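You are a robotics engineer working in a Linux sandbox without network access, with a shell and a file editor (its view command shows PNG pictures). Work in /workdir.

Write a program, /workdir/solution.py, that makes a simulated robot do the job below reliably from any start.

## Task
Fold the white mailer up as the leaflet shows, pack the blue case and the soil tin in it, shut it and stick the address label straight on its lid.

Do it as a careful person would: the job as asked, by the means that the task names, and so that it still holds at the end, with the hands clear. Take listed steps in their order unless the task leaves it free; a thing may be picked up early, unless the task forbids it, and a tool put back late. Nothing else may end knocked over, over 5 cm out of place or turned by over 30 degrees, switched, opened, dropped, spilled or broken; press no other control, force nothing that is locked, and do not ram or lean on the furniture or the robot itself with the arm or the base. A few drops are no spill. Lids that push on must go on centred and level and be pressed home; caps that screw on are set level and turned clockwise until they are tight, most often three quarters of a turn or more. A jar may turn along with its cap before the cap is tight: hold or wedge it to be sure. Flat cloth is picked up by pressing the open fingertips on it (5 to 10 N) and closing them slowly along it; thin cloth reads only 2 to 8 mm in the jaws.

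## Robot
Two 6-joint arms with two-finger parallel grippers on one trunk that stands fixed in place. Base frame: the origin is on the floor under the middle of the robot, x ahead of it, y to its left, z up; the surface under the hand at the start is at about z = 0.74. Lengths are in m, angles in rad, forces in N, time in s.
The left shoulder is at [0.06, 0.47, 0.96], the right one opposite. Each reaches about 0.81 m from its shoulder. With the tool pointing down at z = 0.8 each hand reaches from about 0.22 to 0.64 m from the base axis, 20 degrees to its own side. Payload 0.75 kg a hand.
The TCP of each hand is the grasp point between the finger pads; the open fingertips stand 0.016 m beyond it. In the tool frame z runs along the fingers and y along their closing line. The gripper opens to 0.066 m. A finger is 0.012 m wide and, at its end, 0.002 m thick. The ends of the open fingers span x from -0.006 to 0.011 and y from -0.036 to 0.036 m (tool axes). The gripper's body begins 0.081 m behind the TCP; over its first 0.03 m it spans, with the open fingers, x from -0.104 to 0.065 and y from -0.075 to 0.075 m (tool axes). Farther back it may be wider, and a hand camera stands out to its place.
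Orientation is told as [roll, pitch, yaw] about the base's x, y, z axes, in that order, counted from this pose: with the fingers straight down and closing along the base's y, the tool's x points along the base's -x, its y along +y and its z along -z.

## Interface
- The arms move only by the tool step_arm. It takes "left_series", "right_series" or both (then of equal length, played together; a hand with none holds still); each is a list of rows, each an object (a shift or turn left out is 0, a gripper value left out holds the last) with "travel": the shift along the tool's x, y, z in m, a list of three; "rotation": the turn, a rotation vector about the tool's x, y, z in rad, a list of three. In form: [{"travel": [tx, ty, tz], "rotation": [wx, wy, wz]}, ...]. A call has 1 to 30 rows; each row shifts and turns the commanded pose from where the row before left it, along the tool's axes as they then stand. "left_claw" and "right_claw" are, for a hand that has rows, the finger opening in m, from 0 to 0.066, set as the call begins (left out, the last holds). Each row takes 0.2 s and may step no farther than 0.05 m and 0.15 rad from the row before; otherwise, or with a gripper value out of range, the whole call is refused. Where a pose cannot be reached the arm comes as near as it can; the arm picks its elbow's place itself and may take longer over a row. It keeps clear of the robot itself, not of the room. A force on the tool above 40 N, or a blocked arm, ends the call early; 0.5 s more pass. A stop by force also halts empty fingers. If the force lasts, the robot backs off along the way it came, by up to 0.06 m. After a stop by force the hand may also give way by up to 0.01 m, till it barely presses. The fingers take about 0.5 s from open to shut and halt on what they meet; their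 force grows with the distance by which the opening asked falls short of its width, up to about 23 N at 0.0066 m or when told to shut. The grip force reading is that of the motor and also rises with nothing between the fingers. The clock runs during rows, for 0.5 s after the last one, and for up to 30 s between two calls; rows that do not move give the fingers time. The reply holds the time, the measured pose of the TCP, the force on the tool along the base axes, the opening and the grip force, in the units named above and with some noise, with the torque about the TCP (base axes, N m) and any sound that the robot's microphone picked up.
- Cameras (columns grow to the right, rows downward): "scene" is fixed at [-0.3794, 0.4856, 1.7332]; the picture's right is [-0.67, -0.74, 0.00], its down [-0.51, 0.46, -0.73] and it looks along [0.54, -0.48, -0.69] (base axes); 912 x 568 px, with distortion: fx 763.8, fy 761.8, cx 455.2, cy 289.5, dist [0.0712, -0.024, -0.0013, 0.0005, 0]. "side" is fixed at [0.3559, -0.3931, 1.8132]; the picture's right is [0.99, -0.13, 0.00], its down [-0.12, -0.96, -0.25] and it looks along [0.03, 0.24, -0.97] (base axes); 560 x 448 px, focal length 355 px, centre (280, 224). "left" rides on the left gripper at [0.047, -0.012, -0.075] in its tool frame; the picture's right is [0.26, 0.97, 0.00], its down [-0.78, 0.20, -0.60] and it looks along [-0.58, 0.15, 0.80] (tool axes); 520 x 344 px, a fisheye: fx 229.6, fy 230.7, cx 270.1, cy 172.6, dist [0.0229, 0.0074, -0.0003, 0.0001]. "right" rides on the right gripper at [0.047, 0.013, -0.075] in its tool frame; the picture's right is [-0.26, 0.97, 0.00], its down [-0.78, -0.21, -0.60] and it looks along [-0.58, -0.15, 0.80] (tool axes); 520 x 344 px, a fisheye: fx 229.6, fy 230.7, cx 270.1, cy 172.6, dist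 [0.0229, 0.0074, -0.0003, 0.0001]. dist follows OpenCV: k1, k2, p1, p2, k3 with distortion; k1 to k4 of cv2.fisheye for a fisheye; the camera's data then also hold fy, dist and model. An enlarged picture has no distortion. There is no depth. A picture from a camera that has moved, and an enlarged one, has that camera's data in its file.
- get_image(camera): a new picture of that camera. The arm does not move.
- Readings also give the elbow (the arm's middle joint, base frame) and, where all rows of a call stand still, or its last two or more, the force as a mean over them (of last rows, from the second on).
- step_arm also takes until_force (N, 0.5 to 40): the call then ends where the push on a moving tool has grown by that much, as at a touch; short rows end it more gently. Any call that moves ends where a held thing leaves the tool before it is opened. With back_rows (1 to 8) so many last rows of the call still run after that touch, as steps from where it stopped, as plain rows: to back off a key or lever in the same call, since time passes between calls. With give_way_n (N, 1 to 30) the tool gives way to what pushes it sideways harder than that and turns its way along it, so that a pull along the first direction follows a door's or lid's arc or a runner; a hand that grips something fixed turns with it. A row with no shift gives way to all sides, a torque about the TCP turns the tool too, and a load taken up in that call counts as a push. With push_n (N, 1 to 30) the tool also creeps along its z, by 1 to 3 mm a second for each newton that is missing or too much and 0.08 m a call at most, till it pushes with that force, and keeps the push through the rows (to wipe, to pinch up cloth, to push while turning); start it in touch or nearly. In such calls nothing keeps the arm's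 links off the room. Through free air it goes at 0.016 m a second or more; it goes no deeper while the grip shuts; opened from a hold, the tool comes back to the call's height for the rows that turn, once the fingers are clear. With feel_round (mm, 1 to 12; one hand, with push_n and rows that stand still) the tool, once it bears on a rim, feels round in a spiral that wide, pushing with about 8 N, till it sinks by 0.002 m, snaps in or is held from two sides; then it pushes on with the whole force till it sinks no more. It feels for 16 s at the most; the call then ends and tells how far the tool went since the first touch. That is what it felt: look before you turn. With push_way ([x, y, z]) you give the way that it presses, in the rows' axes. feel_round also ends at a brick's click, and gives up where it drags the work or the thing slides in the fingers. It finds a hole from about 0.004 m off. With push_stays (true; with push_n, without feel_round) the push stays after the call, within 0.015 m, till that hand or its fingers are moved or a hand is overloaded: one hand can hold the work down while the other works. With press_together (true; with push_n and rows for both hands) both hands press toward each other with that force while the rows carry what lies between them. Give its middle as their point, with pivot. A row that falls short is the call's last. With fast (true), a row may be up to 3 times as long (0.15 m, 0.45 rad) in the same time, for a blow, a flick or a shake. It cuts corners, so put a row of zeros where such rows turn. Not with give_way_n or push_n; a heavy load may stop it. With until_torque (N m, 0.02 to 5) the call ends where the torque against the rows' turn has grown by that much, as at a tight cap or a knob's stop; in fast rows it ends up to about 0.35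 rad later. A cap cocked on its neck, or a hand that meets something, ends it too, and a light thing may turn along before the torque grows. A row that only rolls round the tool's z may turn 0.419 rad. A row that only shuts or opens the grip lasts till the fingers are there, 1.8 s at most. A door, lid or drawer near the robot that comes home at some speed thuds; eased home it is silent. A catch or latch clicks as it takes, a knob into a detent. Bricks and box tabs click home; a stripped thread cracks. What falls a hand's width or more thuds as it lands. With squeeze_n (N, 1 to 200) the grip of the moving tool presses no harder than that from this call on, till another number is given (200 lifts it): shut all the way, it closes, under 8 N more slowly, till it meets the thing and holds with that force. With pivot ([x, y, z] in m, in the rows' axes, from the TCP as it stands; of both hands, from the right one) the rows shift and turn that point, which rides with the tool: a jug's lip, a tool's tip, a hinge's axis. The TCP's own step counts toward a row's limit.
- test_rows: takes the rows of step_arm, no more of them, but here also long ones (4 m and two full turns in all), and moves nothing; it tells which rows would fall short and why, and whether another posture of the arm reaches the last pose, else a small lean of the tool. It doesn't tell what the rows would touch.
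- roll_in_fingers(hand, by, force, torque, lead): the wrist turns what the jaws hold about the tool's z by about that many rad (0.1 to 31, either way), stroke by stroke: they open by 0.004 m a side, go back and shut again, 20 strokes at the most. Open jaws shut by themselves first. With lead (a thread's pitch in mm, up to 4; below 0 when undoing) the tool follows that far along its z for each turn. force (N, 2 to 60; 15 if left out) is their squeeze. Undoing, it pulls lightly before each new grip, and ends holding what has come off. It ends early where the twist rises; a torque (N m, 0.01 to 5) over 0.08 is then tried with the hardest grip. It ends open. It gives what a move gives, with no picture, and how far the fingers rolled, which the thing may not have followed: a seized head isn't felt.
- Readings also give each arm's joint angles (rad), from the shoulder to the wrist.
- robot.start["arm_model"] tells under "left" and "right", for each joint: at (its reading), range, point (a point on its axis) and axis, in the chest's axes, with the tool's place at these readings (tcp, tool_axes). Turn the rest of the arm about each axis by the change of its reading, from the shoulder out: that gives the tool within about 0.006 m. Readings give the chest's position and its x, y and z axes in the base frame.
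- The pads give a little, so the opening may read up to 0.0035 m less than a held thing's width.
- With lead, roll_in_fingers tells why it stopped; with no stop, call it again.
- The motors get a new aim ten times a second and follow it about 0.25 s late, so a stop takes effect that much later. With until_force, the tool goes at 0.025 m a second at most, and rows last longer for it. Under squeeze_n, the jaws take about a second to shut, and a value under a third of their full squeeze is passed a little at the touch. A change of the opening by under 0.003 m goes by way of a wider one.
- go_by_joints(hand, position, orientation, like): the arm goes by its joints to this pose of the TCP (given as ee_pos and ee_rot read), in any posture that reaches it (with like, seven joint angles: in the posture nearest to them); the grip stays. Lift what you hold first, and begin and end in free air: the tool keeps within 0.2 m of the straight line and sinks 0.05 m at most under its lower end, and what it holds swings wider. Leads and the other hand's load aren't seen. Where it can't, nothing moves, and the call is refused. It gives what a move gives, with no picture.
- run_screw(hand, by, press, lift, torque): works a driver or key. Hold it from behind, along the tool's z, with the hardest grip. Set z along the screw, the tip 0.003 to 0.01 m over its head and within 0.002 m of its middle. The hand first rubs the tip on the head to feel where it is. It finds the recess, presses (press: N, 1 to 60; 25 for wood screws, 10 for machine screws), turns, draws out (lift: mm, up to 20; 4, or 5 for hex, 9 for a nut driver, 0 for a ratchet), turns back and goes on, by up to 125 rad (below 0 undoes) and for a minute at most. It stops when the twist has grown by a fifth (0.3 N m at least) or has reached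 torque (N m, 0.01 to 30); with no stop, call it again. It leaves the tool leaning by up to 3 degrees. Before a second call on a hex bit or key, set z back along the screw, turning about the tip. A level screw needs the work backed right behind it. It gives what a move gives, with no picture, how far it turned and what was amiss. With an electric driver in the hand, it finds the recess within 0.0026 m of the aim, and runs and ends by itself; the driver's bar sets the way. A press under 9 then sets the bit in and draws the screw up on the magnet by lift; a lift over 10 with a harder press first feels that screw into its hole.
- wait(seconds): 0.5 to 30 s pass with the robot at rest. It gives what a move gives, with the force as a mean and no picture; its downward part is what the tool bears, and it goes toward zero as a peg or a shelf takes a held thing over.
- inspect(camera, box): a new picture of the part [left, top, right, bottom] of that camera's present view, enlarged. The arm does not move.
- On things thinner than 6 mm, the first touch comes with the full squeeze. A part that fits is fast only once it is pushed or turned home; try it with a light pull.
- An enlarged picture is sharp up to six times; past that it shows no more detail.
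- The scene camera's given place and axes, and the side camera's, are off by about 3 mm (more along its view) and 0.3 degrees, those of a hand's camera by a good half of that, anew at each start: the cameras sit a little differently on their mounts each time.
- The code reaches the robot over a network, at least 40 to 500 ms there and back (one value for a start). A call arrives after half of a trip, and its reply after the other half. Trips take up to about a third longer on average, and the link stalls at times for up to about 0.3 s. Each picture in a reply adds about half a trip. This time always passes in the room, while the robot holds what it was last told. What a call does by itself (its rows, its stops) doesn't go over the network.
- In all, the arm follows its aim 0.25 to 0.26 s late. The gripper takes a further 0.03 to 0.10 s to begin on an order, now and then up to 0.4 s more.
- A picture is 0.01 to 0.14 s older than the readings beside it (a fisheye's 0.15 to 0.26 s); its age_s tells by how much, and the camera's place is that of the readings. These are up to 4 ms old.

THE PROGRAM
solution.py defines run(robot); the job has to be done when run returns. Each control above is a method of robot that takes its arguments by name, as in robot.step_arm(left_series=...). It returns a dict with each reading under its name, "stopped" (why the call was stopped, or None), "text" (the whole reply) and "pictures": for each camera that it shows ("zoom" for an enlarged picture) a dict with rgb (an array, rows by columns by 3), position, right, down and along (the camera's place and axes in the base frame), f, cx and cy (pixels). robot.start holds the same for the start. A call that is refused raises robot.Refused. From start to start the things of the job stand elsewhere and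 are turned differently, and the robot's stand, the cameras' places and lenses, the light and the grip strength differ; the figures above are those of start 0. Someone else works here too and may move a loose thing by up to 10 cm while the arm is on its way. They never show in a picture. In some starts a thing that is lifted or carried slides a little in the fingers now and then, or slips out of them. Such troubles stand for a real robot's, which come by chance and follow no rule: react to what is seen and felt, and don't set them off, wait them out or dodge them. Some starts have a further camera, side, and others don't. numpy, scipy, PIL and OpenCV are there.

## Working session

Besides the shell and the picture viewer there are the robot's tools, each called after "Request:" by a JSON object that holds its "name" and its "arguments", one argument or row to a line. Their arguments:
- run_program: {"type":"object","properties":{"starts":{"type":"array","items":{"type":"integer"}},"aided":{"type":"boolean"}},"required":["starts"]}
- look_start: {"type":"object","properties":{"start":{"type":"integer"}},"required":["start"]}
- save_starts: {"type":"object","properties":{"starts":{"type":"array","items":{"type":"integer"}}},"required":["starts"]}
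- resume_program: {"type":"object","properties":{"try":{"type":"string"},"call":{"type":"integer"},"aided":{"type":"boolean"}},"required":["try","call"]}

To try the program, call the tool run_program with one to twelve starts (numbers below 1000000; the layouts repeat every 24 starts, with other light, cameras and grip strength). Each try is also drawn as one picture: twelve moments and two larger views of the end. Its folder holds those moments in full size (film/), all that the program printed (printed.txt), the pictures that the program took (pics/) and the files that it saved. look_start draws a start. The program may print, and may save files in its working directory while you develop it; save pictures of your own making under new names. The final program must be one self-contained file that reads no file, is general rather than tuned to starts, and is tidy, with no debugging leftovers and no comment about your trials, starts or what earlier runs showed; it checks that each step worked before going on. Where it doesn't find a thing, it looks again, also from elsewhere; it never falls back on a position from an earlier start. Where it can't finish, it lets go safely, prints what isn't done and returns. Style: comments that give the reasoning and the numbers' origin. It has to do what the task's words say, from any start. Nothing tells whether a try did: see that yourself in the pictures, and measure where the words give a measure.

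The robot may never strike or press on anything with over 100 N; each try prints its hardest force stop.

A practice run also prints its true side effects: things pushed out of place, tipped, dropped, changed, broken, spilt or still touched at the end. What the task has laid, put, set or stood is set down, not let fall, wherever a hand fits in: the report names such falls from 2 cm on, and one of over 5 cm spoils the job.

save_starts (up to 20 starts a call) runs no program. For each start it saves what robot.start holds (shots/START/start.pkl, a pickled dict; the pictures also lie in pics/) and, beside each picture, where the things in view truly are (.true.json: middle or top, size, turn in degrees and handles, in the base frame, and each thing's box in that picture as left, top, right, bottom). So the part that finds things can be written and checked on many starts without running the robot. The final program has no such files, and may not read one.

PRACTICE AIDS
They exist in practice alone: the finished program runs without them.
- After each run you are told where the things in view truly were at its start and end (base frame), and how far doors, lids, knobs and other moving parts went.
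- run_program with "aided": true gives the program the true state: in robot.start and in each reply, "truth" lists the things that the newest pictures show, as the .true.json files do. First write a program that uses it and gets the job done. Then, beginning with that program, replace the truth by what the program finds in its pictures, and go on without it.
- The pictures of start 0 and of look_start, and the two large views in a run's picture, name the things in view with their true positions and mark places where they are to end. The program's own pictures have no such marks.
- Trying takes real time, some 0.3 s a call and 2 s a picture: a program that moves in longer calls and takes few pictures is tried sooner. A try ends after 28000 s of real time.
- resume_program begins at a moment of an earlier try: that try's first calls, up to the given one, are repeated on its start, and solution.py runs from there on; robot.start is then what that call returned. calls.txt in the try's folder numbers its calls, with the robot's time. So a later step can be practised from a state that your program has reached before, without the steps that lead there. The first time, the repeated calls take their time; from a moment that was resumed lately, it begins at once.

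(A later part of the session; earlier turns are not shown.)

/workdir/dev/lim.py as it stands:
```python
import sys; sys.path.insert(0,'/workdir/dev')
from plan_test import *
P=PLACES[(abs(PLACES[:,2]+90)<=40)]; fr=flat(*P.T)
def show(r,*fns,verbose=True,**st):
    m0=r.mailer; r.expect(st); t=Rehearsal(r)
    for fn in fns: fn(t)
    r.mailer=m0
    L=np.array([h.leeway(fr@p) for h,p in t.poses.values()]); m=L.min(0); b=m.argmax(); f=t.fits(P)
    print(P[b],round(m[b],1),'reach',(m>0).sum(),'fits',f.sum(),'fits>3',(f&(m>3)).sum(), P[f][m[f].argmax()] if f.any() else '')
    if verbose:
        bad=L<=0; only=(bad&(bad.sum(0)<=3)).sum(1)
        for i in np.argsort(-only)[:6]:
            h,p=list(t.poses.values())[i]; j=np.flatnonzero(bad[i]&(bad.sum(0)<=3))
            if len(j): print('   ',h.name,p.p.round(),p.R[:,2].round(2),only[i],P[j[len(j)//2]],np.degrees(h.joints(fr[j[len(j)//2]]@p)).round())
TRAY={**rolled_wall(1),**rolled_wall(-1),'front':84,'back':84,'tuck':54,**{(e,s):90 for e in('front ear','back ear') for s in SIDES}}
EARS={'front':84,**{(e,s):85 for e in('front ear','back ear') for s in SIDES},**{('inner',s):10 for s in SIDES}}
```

```bash
cd /workdir; wc -l src/*.py; ls dev
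```

```text
   140 src/p1_geometry.py
   143 src/p2_arm.py
   194 src/p3_shapes.py
   268 src/p4_vision.py
   281 src/p5_motion.py
   344 src/p6_folding.py
   317 src/p7_closing.py
   216 src/p8_planning.py
   170 src/p9_job.py
  2073 total
B.py
C.py
D.py
L.py
__pycache__
arm.py
bot.py
build.py
ed.py
env.py
find_test.py
fit0.py
fold.py
geo.py
hook.py
kin0.py
klog.txt
lib0.py
lim.py
look_test.py
mock.py
opt.py
p.py
plan_test.py
run1.py
seq.py
st.sh
tr.sh
util.py
x1.py
```

```bash
cd /workdir; cat src/p5_motion.py
```

```text
# ---------------------------------------------------------------------------------------------
# Motion
# ---------------------------------------------------------------------------------------------

class Ground:
    """How high things may stand on and round the table, on a grid in the room."""

    CELL, CORNER, SIZE = 5.0, np.array([50.0, -750.0]), (170, 300)

    def __init__(self):
        self.cells = np.c_[self.CORNER + self.CELL * grid(*map(np.arange, self.SIZE)), np.zeros(np.prod(self.SIZE))]
        self.table = np.ones(self.SIZE, np.uint8)
        self.settle(self.unseen())

    def unseen(self):
        """What is not known to be free counts as low in the hands' reach, and as tall beyond it."""
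        return np.where(self.cells[:, 0] > 620, 330.0, 85.0)

    def carve(self, views, mailer, case, label):
        """A cell is free if it shows green in some picture, lies under the blank or is off the table."""
        free = cKDTree(mailer.points()).query(self.cells, distance_upper_bound=8)[0] < 8
        for view in views:
            near = np.linalg.norm(self.cells - view.pose().p, axis=1) < (450 if view.camera.hand else np.inf)
            free |= near & (view.sample(self.cells, view.green)[0] > 0.6)
        free, speck = free.reshape(self.SIZE).astype(np.uint8), np.ones((3, 3))
        _, patches = cv2.connectedComponents(cv2.morphologyEx(free, cv2.MORPH_OPEN, speck))
        largest = patches == 1 + np.bincount(patches.ravel())[1:].argmax()
        self.table = cv2.fillConvexPoly(np.zeros_like(free), cv2.convexHull(cv2.findNonZero(largest.astype(np.uint8))), 1)
        taken = cv2.erode(self.table, speck, iterations=3) & (1 - free)
        taken = cv2.morphologyEx(taken, cv2.MORPH_OPEN, speck, iterations=3).ravel()
        heights = np.where(np.linalg.norm(self.cells - case.frame.p, axis=1) < 155, BOARD + case.size[2], self.unseen())
        # The feeder is a block 120 mm square, with its middle 41 mm behind the label's.
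        feeder = np.abs(label.frame.inverse()(self.cells)[:, :2] - (0, 41)).max(1)
        self.settle(np.where(feeder < 100, FEEDER * (feeder < 60), taken * heights))

    def settle(self, heights):
        """Takes over heights, adds the robot's own plate, and widens all by a margin of 10 mm."""
        heights = np.where(self.cells[:, 0] < 162, np.maximum(heights, 100), heights)
        self.heights = cv2.dilate(heights.reshape(self.SIZE), cv2.getStructuringElement(cv2.MORPH_ELLIPSE, (5, 5)))

    def cell(self, points):
        cell = np.clip(np.rint((points[..., :2] - self.CORNER) / self.CELL).astype(int), 0, np.subtract(self.SIZE, 1))
        return cell[..., 0], cell[..., 1]

    def above(self, points):
        """How far points lie over what may stand there."""
        return points[..., 2] - self.heights[self.cell(points)]


class Slipped(Setback):
    """What the hand held has left it."""


Load = namedtuple("Load", "hand thing taken points")        # the hand's pose on taking it; points in its frame


class Rig:
    """The hands and the cameras. Moves are given in `frame`, which is mostly the mailer's."""

    def __init__(self, robot):
        self.robot, self.frame = robot, Pose()
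        self.hands = {s: Hand(robot.start, s) for s in SIDES}
        self.cameras = {hand.name: Camera(hand) for hand in self.hands.values()}
        self.wide = {}      # the fixed cameras' whole pictures
        for name, picture in robot.start["pictures"].items():
            if name not in self.cameras:
                self.cameras[name] = Camera()
                self.wide[name] = View(picture, self.cameras[name])
        self.ground = Ground()
        self.mailer = Shape(mailer_panels(), CARD, x=380)
        self.case, self.tin, self.label = loose_things()
        self.load = None
        self.clicks = self.attempt = 0
        self.squared = self.wiped = False

    def goal(self, hand):
        return self.frame.inverse() @ hand.goal

    def where(self, hand):
        return self.frame.inverse() @ hand.pose()

    def go(self, *moves, step=30, swing=6.3, hold=0, **options):
        """Moves the hands together along straight lines: `step` mm and `swing` degrees a row."""
        paths = {}
        for move in moves:
            path = [move.hand.goal]
            for pose in move.poses:
                path += path[-1].line(self.frame @ pose, step, swing)
            paths[move] = stack(path)
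        count = max(1, *(len(path.p) - 1 for path in paths.values()))
        self.follow(paths, np.r_[sweep(0, 1, 1 / (count - 0.5)), np.ones(hold)], **options)

    def follow(self, paths, times, ramp=False, squeeze=None, free=False):
        """Plays paths at the given shares of their length. With `ramp`, pushes change gradually."""
        aims, orders = {}, {"squeeze_n": squeeze} if squeeze else {}
        for (hand, _, claw, push, contact), path in paths.items():
            if hand.leeway(path).min() < min(-5, hand.leeway(path[0]) - 1):
                raise Setback(f"the {hand.name} hand cannot reach")
            q = np.transpose([np.interp(times, np.linspace(0, 1, len(path.p)), joint) for joint in hand.joints(path).T])
            before, hand.push = hand.push, hand.push if push is None else self.frame.R @ push
            aims[hand] = hand.aims(q, [before + (hand.push - before) * (u if ramp else 1) for u in times], contact)
            hand.goal = path[-1]
            if claw is not None:
                hand.claw, orders[hand.name + "_claw"] = claw, claw / 1e3
        self.play(aims, orders)
        for hand in aims if free else ():
            hand.learn()

    def play(self, aims, orders):
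        """Sends the aims as rows, within step_arm's limits of 50 mm, 0.15 rad and 30 rows."""
        rows, at = [], [hand.aim for hand in aims]
        for poses in zip(*aims.values()):
            count = max(len(a.line(b, 45, 8.4)) for a, b in zip(at, poses))
            rows += zip(*[[Pose(a.p + u * (b.p - a.p), a.R @ rotation(u * rotvec(a.R.T @ b.R)))
                           for u in np.arange(1, count + 1) / count] for a, b in zip(at, poses)])
            at = poses
        for first in range(0, len(rows), 30):
            for hand, poses in zip(aims, zip(*rows[first:first + 30])):
                steps = [(a @ Pose(-TIP)).inverse() @ b @ Pose(-TIP) for a, b in zip((hand.aim,) + poses, poses)]
                orders[hand.name + "_series"] = [dict(travel=list(s.p / 1e3), rotation=list(rotvec(s.R))) for s in steps]
                hand.aim = poses[-1]
            try:
                reply = self.note(self.robot.step_arm(**orders))
            except self.robot.Refused as refusal:
                reply = dict(self.note(self.robot.wait(seconds=0.5)), stopped=str(refusal))
            stop = reply["stopped"] or next((line for line in reply["text"].splitlines()
                                             if "out of reach" in line or "would meet" in line), None)
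            if not stop:
                continue
            slipped = "held thing" in stop
            if slipped and not self.load:
                # Card that slides off a fingertip ends the call too, and does no harm.
                row = re.search(r"row (\d+)", stop)
                left = rows[min(first + (int(row[1]) if row else 30), len(rows)) - 1:]
                for hand in sorted(self.hands.values(), key=lambda hand: hand in aims):
                    wanted = dict(zip(aims, left[0])).get(hand, hand.aim)
                    hand.rest()
                    self.take_aim(hand, wanted)
                return self.play(dict(zip(aims, zip(*left))), orders) if len(left) > 1 else None
            for hand in self.hands.values():
                hand.rest()
                hand.goal, hand.push = hand.pose(), ZERO
                self.take_aim(hand, hand.aim)
            raise (Slipped if slipped else Setback)(stop)

    def note(self, reply):
        for hand in self.hands.values():
            hand.read(reply)
        self.clicks += sum(line.count("click") for line in reply["text"].splitlines() if "heard" in line)
        return reply

    def wait(self, seconds):
        self.note(self.robot.wait(seconds=seconds))

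    def arrive(self, *moves, within=1.5, **options):
        """A move through free air, corrected until the hands truly stand at its end."""
        self.go(*moves, free=True, **options)
        for _ in range(2):
            late = [move.hand for move in moves if np.linalg.norm(move.hand.pose().p - move.hand.goal.p) > within]
            if late:
                self.go(*[hand.to() for hand in late], free=True, hold=1)

    def fly(self, hand, pose, claw=None):
        """Takes a hand to a pose by its joints, the shortest way that keeps clear of everything."""
        other, start, end = self.hands[-hand.side], hand.goal, self.frame @ pose
        body = np.vstack([gripper_points(hand.gap)[::2], gripper_points(hand.gap if claw is None else claw)[1::2],
                          self.load.points if self.load and self.load.hand is hand else ZERO])
        things = cKDTree(np.vstack([self.mailer.points(), other.pose()(gripper_points(other.gap))]))
        routes = [[]] + [via for h in (20, 50, 100, 170) for via in ([start + h * Z], [end + h * Z], [start + h * Z, end + h * Z])]
        routes += [[start + h * Z, self.parking(hand), end + h * Z] for h in (0, 60, 130)]
        best, skim = (-np.inf, None), 10 * bool(self.load)      # a load stays low, so that it would not fall far
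        for via in routes:
            if via and hand.leeway(stack(via)).min() < 0:
                continue
            path = self.joint_path(hand, stack([start, *via, end]))
            points = path(body)
            gaps = np.minimum(things.query(points, distance_upper_bound=30)[0], self.ground.above(points) + skim).min(1)
            # 20 mm allow for the arm's lag and sag; less will do near ends that lie nearer themselves.
            need = np.minimum.reduce([gaps[i] + 0.25 * np.linalg.norm(path.p - path.p[i], axis=1) for i in (0, -1)])
            spare = (gaps - np.minimum(need, 20)).min()
            if spare > best[0]:
                best = (spare, path)
            if spare > -2:
                break
        rows = int(np.ceil((len(best[1].p) - 1) / 2))
        times = np.r_[np.arange(1, rows), rows - 0.4, rows - 0.1, rows] / rows        # easing out
        self.follow({hand.to(claw=claw, push=ZERO): best[1]}, times, free=True)
        if not hand.aim_known:
            self.take_aim(hand, hand.aim)

    def take_aim(self, hand, pose):
        """Rows are relative, so only a move by the joints makes sure where the robot aims."""
        tcp = pose @ Pose(-TIP)
        try:
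            reply = self.robot.go_by_joints(hand=hand.name, position=list((tcp.p + TABLE) / 1e3), like=hand.posture,
                                            orientation=list(Rotation.from_matrix(tcp.R @ DOWN).as_euler("xyz")))
        except self.robot.Refused:
            return
        if self.note(reply)["stopped"]:
            hand.rest()
        else:
            hand.aim, hand.aim_known = pose, True

    @staticmethod
    def joint_path(hand, corners):
        """Poses half a row apart, with the joints moving evenly and resting at each corner."""
        corners, q = hand.joints(corners), []
        for a, b in zip(corners, corners[1:]):
            rough = hand.chain(np.linspace(a, b, 9))[0]
            turns = np.linalg.norm(rotvec(np.swapaxes(rough.R[1:], 1, 2) @ rough.R[:-1]), axis=1)
            rows = 8 * max(np.linalg.norm(np.diff(rough.p, axis=0), axis=1).max() / 40, turns.max() / 0.135)
            q += [a] + list(np.linspace(a, b, 2 * int(rows) + 3))
        return hand.chain(np.array(q))[0]

    @staticmethod
    def parking(hand):
        """Out to the hand's own side, high over the low things and out of the cameras' way."""
        return Pose((330, -350 * hand.side, 190), tool(-Z, Y, X))

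    def park(self, hand):
        self.fly(hand, self.frame.inverse() @ self.parking(hand), claw=66)

    def withdraw(self):
        """Takes the hands that are over the mailer out to their sides, where they hide little."""
        for s, hand in self.hands.items():
            at = self.goal(hand)
            aside = Pose((210 * s, np.clip(at.p[1], -20, 20), 170), at.R)
            if s * at.p[0] < 200 or at.p[2] < 120:
                if hand.leeway(self.frame @ aside) > 5 and at.R[2, 2] < -0.8 and self.frame.R[1, 0] < -0.7:
                    self.fly(hand, aside)
                else:
                    self.park(hand)

    def picture(self, name):
        return View(self.robot.get_image(camera=name)["pictures"][name], self.cameras[name])

    def zoom(self, name, points):
        """An enlarged picture of what lies round some points, or None if they are out of view."""
        wide = self.wide[name]
        pixels, size = wide.pixels(points), np.array(wide.rgb.shape[1::-1])
        low, high = np.clip([pixels.min(0) - 25, pixels.max(0) + 25], 0, size).astype(int)
        if (high - low).min() < 20:
            return None
        reply = self.robot.inspect(camera=name, box=[*low.tolist(), *high.tolist()])
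        return View(reply["pictures"]["zoom"], self.cameras[name])

    def look(self, *creases, hands=()):
        """Measures the mailer's place and some creases, and tells whether all was as expected.

        In doubt it searches farther round, at last with all cameras.
        """
        views = [self.zoom(name, self.mailer.points()) for name in (self.wide if creases else ["scene"])]
        views += [self.picture(hand.name) for hand in hands]
        for span, swing, enough in ((0, 0, 0.68), (40, 20, 0.45), (140, 40, 0.45)):
            if span > 100:
                views += [self.picture(name) for name in self.cameras]
            views = [view for view in views if view]
            mailer = measure(views, self.mailer, creases, span, swing)
            found, shown = agreement(views, mailer)
            expected = all(abs(mailer[crease] - self.mailer[crease]) < 9 for crease in creases)
            if found > max(enough * shown, 30) and (span or expected):
                self.mailer, self.frame = mailer, mailer.frame()
                return not span
        raise Setback("the mailer is not to be seen where it was")

    def approach(self, *moves, creases=()):
        """Flies hands to poses just short of the mailer and looks again: it may have been moved."""
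        before = self.frame
        for move in moves:
            self.fly(move.hand, move.poses[0], move.claw)
        self.look(*creases, hands=[move.hand for move in moves])
        self.require(np.abs((before.inverse() @ self.frame)(100 * np.eye(3)) - 100 * np.eye(3)).max() < 15,
                     "the mailer has moved")
        self.arrive(*moves)

    def expect(self, angles):
        self.mailer = self.mailer.but(angles)

    def require(self, condition, trouble):
        if not condition:
            raise Setback(trouble)
```

```bash
cd /workdir; cat src/p7_closing.py; cat /tmp/carry.py
```

```text
# ---------------------------------------------------------------------------------------------
# Packing, shutting and labelling
# ---------------------------------------------------------------------------------------------

def find(rig, thing, hand):
    """Looks for a loose thing round where it was last seen, then farther round and from other places."""
    centre, close = thing.frame.p, []
    for span, shift in ((100, None), (180, (25 * hand.side, -20, 35)), (180, (-50 * hand.side, 20, 20))):
        if shift:
            rig.fly(hand, rig.goal(hand) + shift)
        close.append(rig.picture(hand.name))
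        views = [rig.zoom(name, centre + block((-span, span), (-span, span), (0, 20))) for name in rig.wide]
        views = [view for view in views if view] + close
        score, frame = spot(views, thing, centre, span, centre[2])
        # Where the thing is not, the best place scores up to 0.2 in blue and 0.3 in the other layers.
        if score > (0.3 if thing is rig.case else 0.42):
            if thing is not rig.label:
                frame = spot(views, thing, frame.p, 20, support(rig, frame.p))[1]
            thing.frame = frame
            return
    raise Setback(f"the {thing.name} is not to be seen where it was")


def support(rig, place):
    """The height of what lies under a place: the mailer's floor, the board or the table."""
    if (np.abs(rig.mailer.frame().inverse()(place)[:2]) < (85, 58)).all():
        return CARD
    return BOARD if rig.ground.above(place * (1, 1, 0)) < 0 else 0.0


def berth(rig, thing):
    """Where a thing goes in the tray, and tool axes that can put it there.

    The wings and the tuck flap need the 15 mm along the side and front walls. The case lies in
    front, so that the gripper's rail clears the standing lid; over the tin the hand leans forward.
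    """
    if thing is rig.case:
        return Pose((0, -18, CARD)), [lean(1, out, closing=Y, bulk=s * X) for out in (20, 10, 30) for s in (-1, 1)]
    return Pose((22, 27, CARD)), [lean(1, 0, forward) for forward in (22, 30)]


def choose_grip(rig, thing):
    """The hand's pose on a thing, and relative to it, that is reached best at both ends of the way."""
    hand, (target, axes) = rig.hands[1], berth(rig, thing)
    other = cKDTree((rig.tin if thing is rig.case else rig.case).points())
    tray, options = cKDTree(rig.mailer.points()), []
    for R, yaw, tip in itertools.product(axes, range(0, 360, 15 if thing.round else 180), (0, -12, 12, -24, 24)):
        grip = fingertip(5 * Z, R, ZERO, 0)
        # Tipping the jaws sideways is a last resort; the thing then rights itself between them.
        pose = thing.frame @ flat(0, 0, yaw) @ Pose(abs(tip) / 3 * Z, turn(np.cross(R[:, 1], Z), tip)) @ grip
        body = pose(gripper_points(thing.size[1] + 16))
        room = min(other.query(body)[0].min(), tray.query(body)[0].min(), rig.ground.above(pose(GRIPPER)).min(), 10)
        reach = min(hand.leeway(stack([pose, pose + 70 * Z, rig.frame @ target @ grip + 80 * Z])).min(), 20)
        options.append((reach + 10 * min(reach, 0) + 3 * room - abs(tip), pose, grip))
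    return max(options, key=lambda option: option[0])[1:]


def pick_up(rig, thing):
    """The right hand takes the case or the tin off the board."""
    hand = rig.hands[1]
    for _ in range(4):
        seen, pose = thing.frame.p, rig.frame.inverse() @ choose_grip(rig, thing)[0]
        rig.fly(hand, pose + 70 * Z, claw=66)
        find(rig, thing, hand)
        if np.linalg.norm(thing.frame.p - seen) < 15:
            break
    pose, thing.grip = choose_grip(rig, thing)
    pose = rig.frame.inverse() @ pose
    rig.fly(hand, pose + 35 * Z, claw=min(thing.size[1] + (8 if thing.frame.p[2] == CARD else 24), 66))
    rig.arrive(hand.to())
    rig.go(hand.to(pose), step=12, hold=1)
    rig.go(hand.to(claw=0), hold=4, squeeze=200)
    rig.require(abs(hand.gap + 1.5 - thing.size[1]) < 4, f"the fingers missed the {thing.name}")
    rig.load = Load(hand, thing, hand.goal, hand.goal.inverse()(thing.points()))
    lift(rig, hand, height=30)


def set_down(rig, thing):
    """The thing is carried low until it is beside the tray, and only then lifted over the wall."""
    hand, (target, axes) = rig.hands[1], berth(rig, thing)
    pose = target @ (thing.grip or fingertip(5 * Z, axes[0], ZERO, 0))
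    beside = 112 + thing.size[0] / 2 - target.p[0]
    rig.approach(hand.to(pose + (beside, 0, 35)))
    rig.require(hand.gap > thing.size[1] - 6, f"the {thing.name} has left the fingers")
    rig.go(hand.to(pose + (beside - 3, 0, 66), pose + (beside - 20, 0, 78), pose + (15, 0, 78), pose + 66 * Z, pose + 25 * Z))
    rig.arrive(hand.to(pose + 20 * Z))
    press(rig, hand.to(pose, push=-2 * Z))
    rig.load, thing.frame = None, rig.frame @ target
    rig.go(hand.to(claw=thing.size[1] + 6, push=ZERO), hold=3)
    lift(rig, hand, height=80)


def check_packed(rig, thing):
    if thing.frame.p[2] == CARD:
        hand = rig.hands[1]
        rig.fly(hand, Pose((30, -10, 130), lean(1, 10, 20, bulk=Y)), claw=66)
        find(rig, thing, hand)
        target = berth(rig, thing)[0]
        thing.placed = (np.abs((rig.frame.inverse() @ thing.frame).p - target.p) < (18, 9, 1)).all()


def crease_tuck(rig):
    """The right hand grips the tuck flap from the side and twists it to 110 degrees."""
    hand, holder, first = rig.hands[1], side_grip(rig, -1, forward=15), rig.mailer["tuck"]

    def at(angle):
        return on(rig, "tuck", (50, 269.5, 1.5), {"tuck": angle}) @ Pose(R=tool(-X, Z, -Y))

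    rig.approach(hover(holder, 45), hand.to(at(first).back(60), claw=40), creases=["lid"])
    hold_side(rig, holder)
    grasp(rig, hand.to(at(first)))
    rig.go(hand.to(*[at(a) for a in sweep(first, 110, 7.5)]), swing=8, hold=5)
    rig.go(hand.to(*[at(a) for a in sweep(110, 58, 7.5)]), swing=8)
    rig.expect({"tuck": 54})
    let_go(rig, hand, 24, 70)
    let_go(rig, holder.hand)


def wing_grip(rig, s, angle):
    """From above and outside, so that the hand clears the lid while it turns the wing in."""
    return (on(rig, ("wing", s), (119.5 * s, 192, 1.5), {("wing", s): angle})
            @ Pose(R=tool(polar(-Y, -s * X, 41), Z, -s * X)))


def crease_wing(rig, s):
    """Twists a wing in as far as the wrist goes, then squeezes it flat on the lid and stays.

    It has to spring back to more than square to slip in beside the side wall. The other hand
    holds the lid meanwhile, and is told the counterpart of the push.
    """
    hand, other, wing = rig.hands[s], rig.hands[-s], ("wing", s)
    if rig.mailer[wing] < 45:
        grasp(rig, hand.to(wing_grip(rig, s, rig.mailer[wing])))
        rig.go(hand.to(*[wing_grip(rig, s, a) for a in sweep(rig.mailer[wing], 108, 7.5)]), swing=8, hold=8)
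        rig.go(hand.to(*[wing_grip(rig, s, a) for a in sweep(108, 58, 7.5)]), swing=8)
        rig.expect({wing: 57})
        let_go(rig, hand, 24, 60)
    lid, first = on(rig, "lid", ZERO).R, rig.mailer[wing]

    def axes(yaw):
        return lid @ turn(Y, s * yaw) @ tool(polar(-s * X, -Y, 35), Z, -Y)

    def at(angle, gap=42, yaw=12):
        """The front fingertip on the wing's outside; the other finger passes behind the lid."""
        return Pose(on(rig, wing, (112.5 * s, 179, 0), {wing: angle}).p, axes(yaw)) @ Pose(
            -np.sign(axes(yaw)[:, 1] @ lid[:, 2]) * (gap / 2 + 1) * Y)

    def push(poses, force, gap, **options):
        rig.go(hand.to(*poses, claw=gap, push=-s * force * X), other.to(push=0.8 * s * force * X), ramp=True, **options)

    rig.fly(hand, at(first) + (45 * s, 0, 15), claw=42)
    rig.arrive(hand.to(at(first) + 10 * s * X))
    push([at(a) for a in (first, *sweep(first, 120, 12))], 5, 42, step=7)
    push([at(130, 30, 6)], 5, 30, hold=1)
    push([at(142, 22, 6)], 3, 22, hold=1)
    push([Pose(on(rig, "lid", (52 * s, 179, 4.5)).p, axes(0))], 0, 0, hold=4)
    rig.require(hand.gap > 3.5, "the wing slipped from the fingers")
    rig.expect({wing: 172})
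    rig.wait(2)


def crease_wings(rig):
    hands = rig.hands
    grips = {s: wing_grip(rig, s, rig.mailer["wing", s]) for s in SIDES}
    rig.approach(*[hands[s].to(grips[s].back(60), claw=40) for s in SIDES])
    grasp(rig, hands[-1].to(grips[-1]))
    crease_wing(rig, 1)
    if rig.mailer["wing", -1] >= 45:
        let_go(rig, hands[-1], 24, 60)
    crease_wing(rig, -1)
    # A new crease is stiff enough to push the tray about. So while both hands have the lid, they
    # give it a first bend, and press down lest the tray tip instead.
    first, hinge = rig.mailer["lid"], on(rig, "lid", (0, 117, 1.5)).p
    held = {hand: about(hinge, X, -first) @ rig.goal(hand) for hand in hands.values()}
    for start, end, down in ((first, first, 4), (first, 48, 4), (48, 22, 0)):
        rig.go(*[hand.to(*[about(hinge, X, a) @ pose for a in sweep(start, end, 6)], push=-down * Z)
                 for hand, pose in held.items()], step=10, ramp=True, hold=1)
        rig.expect({"lid": end})
    # The jaws open wide and forward, for the wings spring out between them.
    front = on(rig, "lid", ZERO).R[:, 2]
    rig.go(*[hand.to(rig.goal(hand) + 22 * front, claw=66, push=ZERO) for hand in hands.values()], hold=2)
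    rig.expect({("wing", s): 98 for s in SIDES})
    rig.go(*[hand.to(rig.goal(hand) + 48 * s * X, rig.goal(hand) + (100 * s, 0, 30)) for s, hand in hands.items()], step=20)


def behind_lid(rig, angle, off=0):
    """The left fingertips on the lid's outside, 40 mm from its crease, coming from the left."""
    return Pose(on(rig, "lid", (-32, 157, -off), {"lid": angle}).p, tool((0.72, -0.2, -0.66), (0, -0.85, 0.5), Z))


def shut(rig):
    """The right fingertips steer the tuck flap, and by it the lid, in behind the front wall.

    The left ones push on the lid, keep the tray from sliding and press the lid home.
    """
    hand, other = rig.hands[1], rig.hands[-1]
    first, rest = rig.mailer["lid"], rig.mailer["tuck"]

    def flap(lid, tuck):
        return on(rig, "tuck", (-15, 271.5, -2), {"lid": lid, "tuck": tuck}).p

    def force(lid, tuck):
        """The push that balances both creases, at 5.8 N mm per degree of elastic bend."""
        levers = [flap(lid, tuck) - on(rig, name, (0, y, 1.5), {"lid": lid}).p for name, y in (("lid", 117), ("tuck", 231.5))]
        moments = 5.8 * np.array([0.6 * min(lid - first, 9 + 0.42 * lid), tuck - rest])
        return np.r_[0, np.linalg.solve([(-lever[2], lever[1]) for lever in levers], moments)]

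    def axes(forward):
        return lean(1, 22 - 0.4 * forward, forward)

    rig.approach(hand.to(Pose(flap(first, rest) + 40 * Z, axes(5)), claw=0),
                 other.to(behind_lid(rig, first) + (-20, 25, 50), claw=0))
    rig.arrive(hand.to(Pose(flap(first, rest) + 8 * Z, axes(5))), other.to(behind_lid(rig, first, 8)))
    # Each stage: angles of lid and tuck flap to pass through, the right hand's lean, the left one's push.
    for path, forward, backing in (([(first, rest), (first + 8, 62), (first + 14, 75)], 10, 1), ([(48, 88), (54, 97)], 18, 3),
                                   ([(62, 101)], 25, 4), ([(70, 101)], 25, 5), ([(76, 100)], 25, 5)):
        path = [(max(lid, first), max(tuck, rest)) for lid, tuck in path]
        inward = on(rig, "lid", ZERO, {"lid": path[-1][0]}).R[:, 2]
        rig.go(hand.to(*[Pose(flap(*angles), axes(forward)) for angles in path], push=force(*path[-1])),
               other.to(*[behind_lid(rig, lid, 3) for lid, _ in path], push=backing * (inward - 0.3 * Y)),
               step=6, ramp=True)
        rig.expect(dict(zip(("lid", "tuck"), path[-1])))
    start = rig.goal(hand)
    rig.go(hand.to(start + (0, -6, 2), push=ZERO), other.to(behind_lid(rig, 86), push=(0, -1, -8)), ramp=True, step=3)
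    rig.go(hand.to(start + (0, -35, 25)), other.to(behind_lid(rig, 92)), step=10)
    rig.expect({"lid": 97, "tuck": 82})
    rig.go(other.to(rig.goal(other) + 15 * Z, rig.goal(other) + (-60, 0, 80), push=ZERO), hand.to(rig.goal(hand) + (40, 0, 50)))


def square_up(rig):
    """Front and back still lean out by 6 degrees. Pushed upright, they stay by the ears' friction."""
    def at(s, y, z=45):
        return Pose((0, -s * y, z), lean(1, 22, 8) if s > 0 else lean(-1, 28, -10, bulk=Y))

    hands = rig.hands
    rig.approach(*[hand.to(at(s, 85, 100), claw=0) for s, hand in hands.items()])
    rig.arrive(*[hand.to(at(s, 80)) for s, hand in hands.items()])
    rig.go(*[hand.to(at(s, 67), push=8 * s * Y) for s, hand in hands.items()], step=2, hold=4, ramp=True)
    rig.expect({"front": 90, "back": 89, "lid": 93, "tuck": 87})
    rig.go(*[hand.to(at(s, 85, 47), push=ZERO) for s, hand in hands.items()], step=5, ramp=True)
    lift(rig, *hands.values(), height=55)
    rig.squared = True


# The left hand takes the label by the near left corner of the end that stands over the feeder,
# with one finger under it. The fingers point along its width, 30 degrees down.
LABEL_GRIP = Pose((-22, -37, -2), tool(polar(polar(X, Y, 3), -Z, 30), Z, Y))
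LID_TOP = 59.5


def fetch_label(rig):
    hand, label = rig.hands[-1], rig.label

    def at(x=0, y=0, z=0):
        return rig.frame.inverse() @ label.frame @ (LABEL_GRIP + (x, y, z))

    for _ in range(4):
        seen = label.frame.p
        rig.fly(hand, at(-40, 0, 45), claw=22)
        find(rig, label, hand)
        if np.linalg.norm(label.frame.p - seen) < 15:
            break
    rig.arrive(hand.to(at(-40, 0, 45), at(-35)))
    rig.go(hand.to(at()), step=10, hold=1)
    rig.go(hand.to(claw=0), hold=4, squeeze=200)
    rig.load = Load(hand, label, hand.goal, LABEL_GRIP.inverse()(block((-35, 35), (-43, 43), (-40, 0))))
    rig.go(hand.to(at(0, -10, 10)), step=4)         # peeled toward the free end
    rig.go(hand.to(at(0, -20, 60)), step=8)
    view = rig.zoom("scene", label.points())
    if view and spot([view], label, label.frame.p, 4, FEEDER)[0] > 0.5:
        rig.load = None
        raise Setback("the label has stayed on its feeder")


def lay_label(rig):
    """The label hangs at 38 degrees. Its low edge touches first, and the hand unrolls it from there."""
    hand = rig.hands[-1]
    holder = rig.hands[1].to(Pose((22, 0, LID_TOP), lean(1, 20, 5)), claw=0, push=-4 * Z)

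    def at(x, y, z):
        return LABEL_GRIP + (x + 4, y - 2, z + 2 + LID_TOP)

    rig.approach(hand.to(at(11, 0, 65)), holder.hand.to(holder.poses[0] + (70, 0, 60), claw=0))
    rig.arrive(hand.to(at(11, 0, 50)))
    rig.go(hand.to(at(11, 0, 36), at(6, 0, 25), at(2.5, 0, 15), at(0, 0, 6)), step=4, hold=1)
    rig.go(hover(holder, 40))
    press(rig, holder)
    rig.load = None
    rig.go(hand.to(at(0, 0, 8), claw=10), hold=2)
    rig.go(hand.to(at(-10, -6, 8), at(-30, -15, 12), at(-60, -15, 40)), step=8)
    lift(rig, holder.hand, height=50)


def check_labelled(rig):
    """The label is as white as the lid; its print shows that it lies there."""
    area = rig.frame(grid(np.arange(-30, 30), np.arange(-38, 38), [LID_TOP]))
    view = rig.zoom("scene", area)
    white = view.sample(area, view.white)[0]
    rig.label.placed = np.mean(white < 0.7 * np.nanpercentile(white, 80)) > 0.04


def wipe_label(rig):
    """The left fingers press and open, which wipes from the middle outward. The right hand holds the box."""
    hand = rig.hands[-1]
    holder = rig.hands[1].to(Pose((88, -10, 62), lean(1, 46, 5)), claw=0, push=-11 * Z)
    lanes = [Pose((0, y, LID_TOP), lean(-1, 0, 8)) for y in (0, 12, 24, 35, -12, -24, -35)]
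    rig.approach(hand.to(lanes[0] + 40 * Z, claw=0), hover(holder, 45))
    press(rig, holder)
    for lane in lanes:
        rig.go(hand.to(lane + 12 * Z, claw=0), hold=2)
        rig.go(hand.to(lane, push=-3 * Z), step=4, hold=1)
        rig.go(hand.to(claw=66), hold=2)
        rig.go(hand.to(lane + 15 * Z, push=ZERO))
    lift(rig, hand, holder.hand, height=40)
    rig.wiped = True
import sys; sys.path.insert(0,'/workdir/dev')
from plan_test import *
import lim
def one(k):
    r=fake(k); out=f'{k}:'
    for place in ((320,0,-90),(420,20,-100)):
        r.mailer=r.mailer.but(dict(lim.TRAY,x=place[0],y=place[1],yaw=place[2])) if False else r.mailer.but({**lim.TRAY,'x':place[0],'y':place[1],'yaw':place[2]}); r.frame=r.mailer.frame(); h=r.hands[1]
        o=r.hands[-1]; o.goal=r.parking(o); o.q=o.joints(o.goal); h.aim_known=True
        for th in (r.case,r.tin):
            pose,th.grip=choose_grip(r,th); h.goal=pose+30*Z; h.gap=th.size[1]; r.load=Load(h,th,pose,pose.inverse()(th.points()))
            got=[]; r.follow=lambda paths,t,**k:got.append(list(paths.values())[0])
            tg=berth(r,th)[0]; r.fly(h,tg@th.grip+(112+th.size[0]/2-tg.p[0],0,35)); p=got[0]; z=p(r.load.points)[...,2].min(1)
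            out+=f' | {z.min():.0f}..{z.max():.0f} n{len(z)//2} lee{h.leeway(p).min():.0f}'
    return out
for k in range(24): print(one(k))
```

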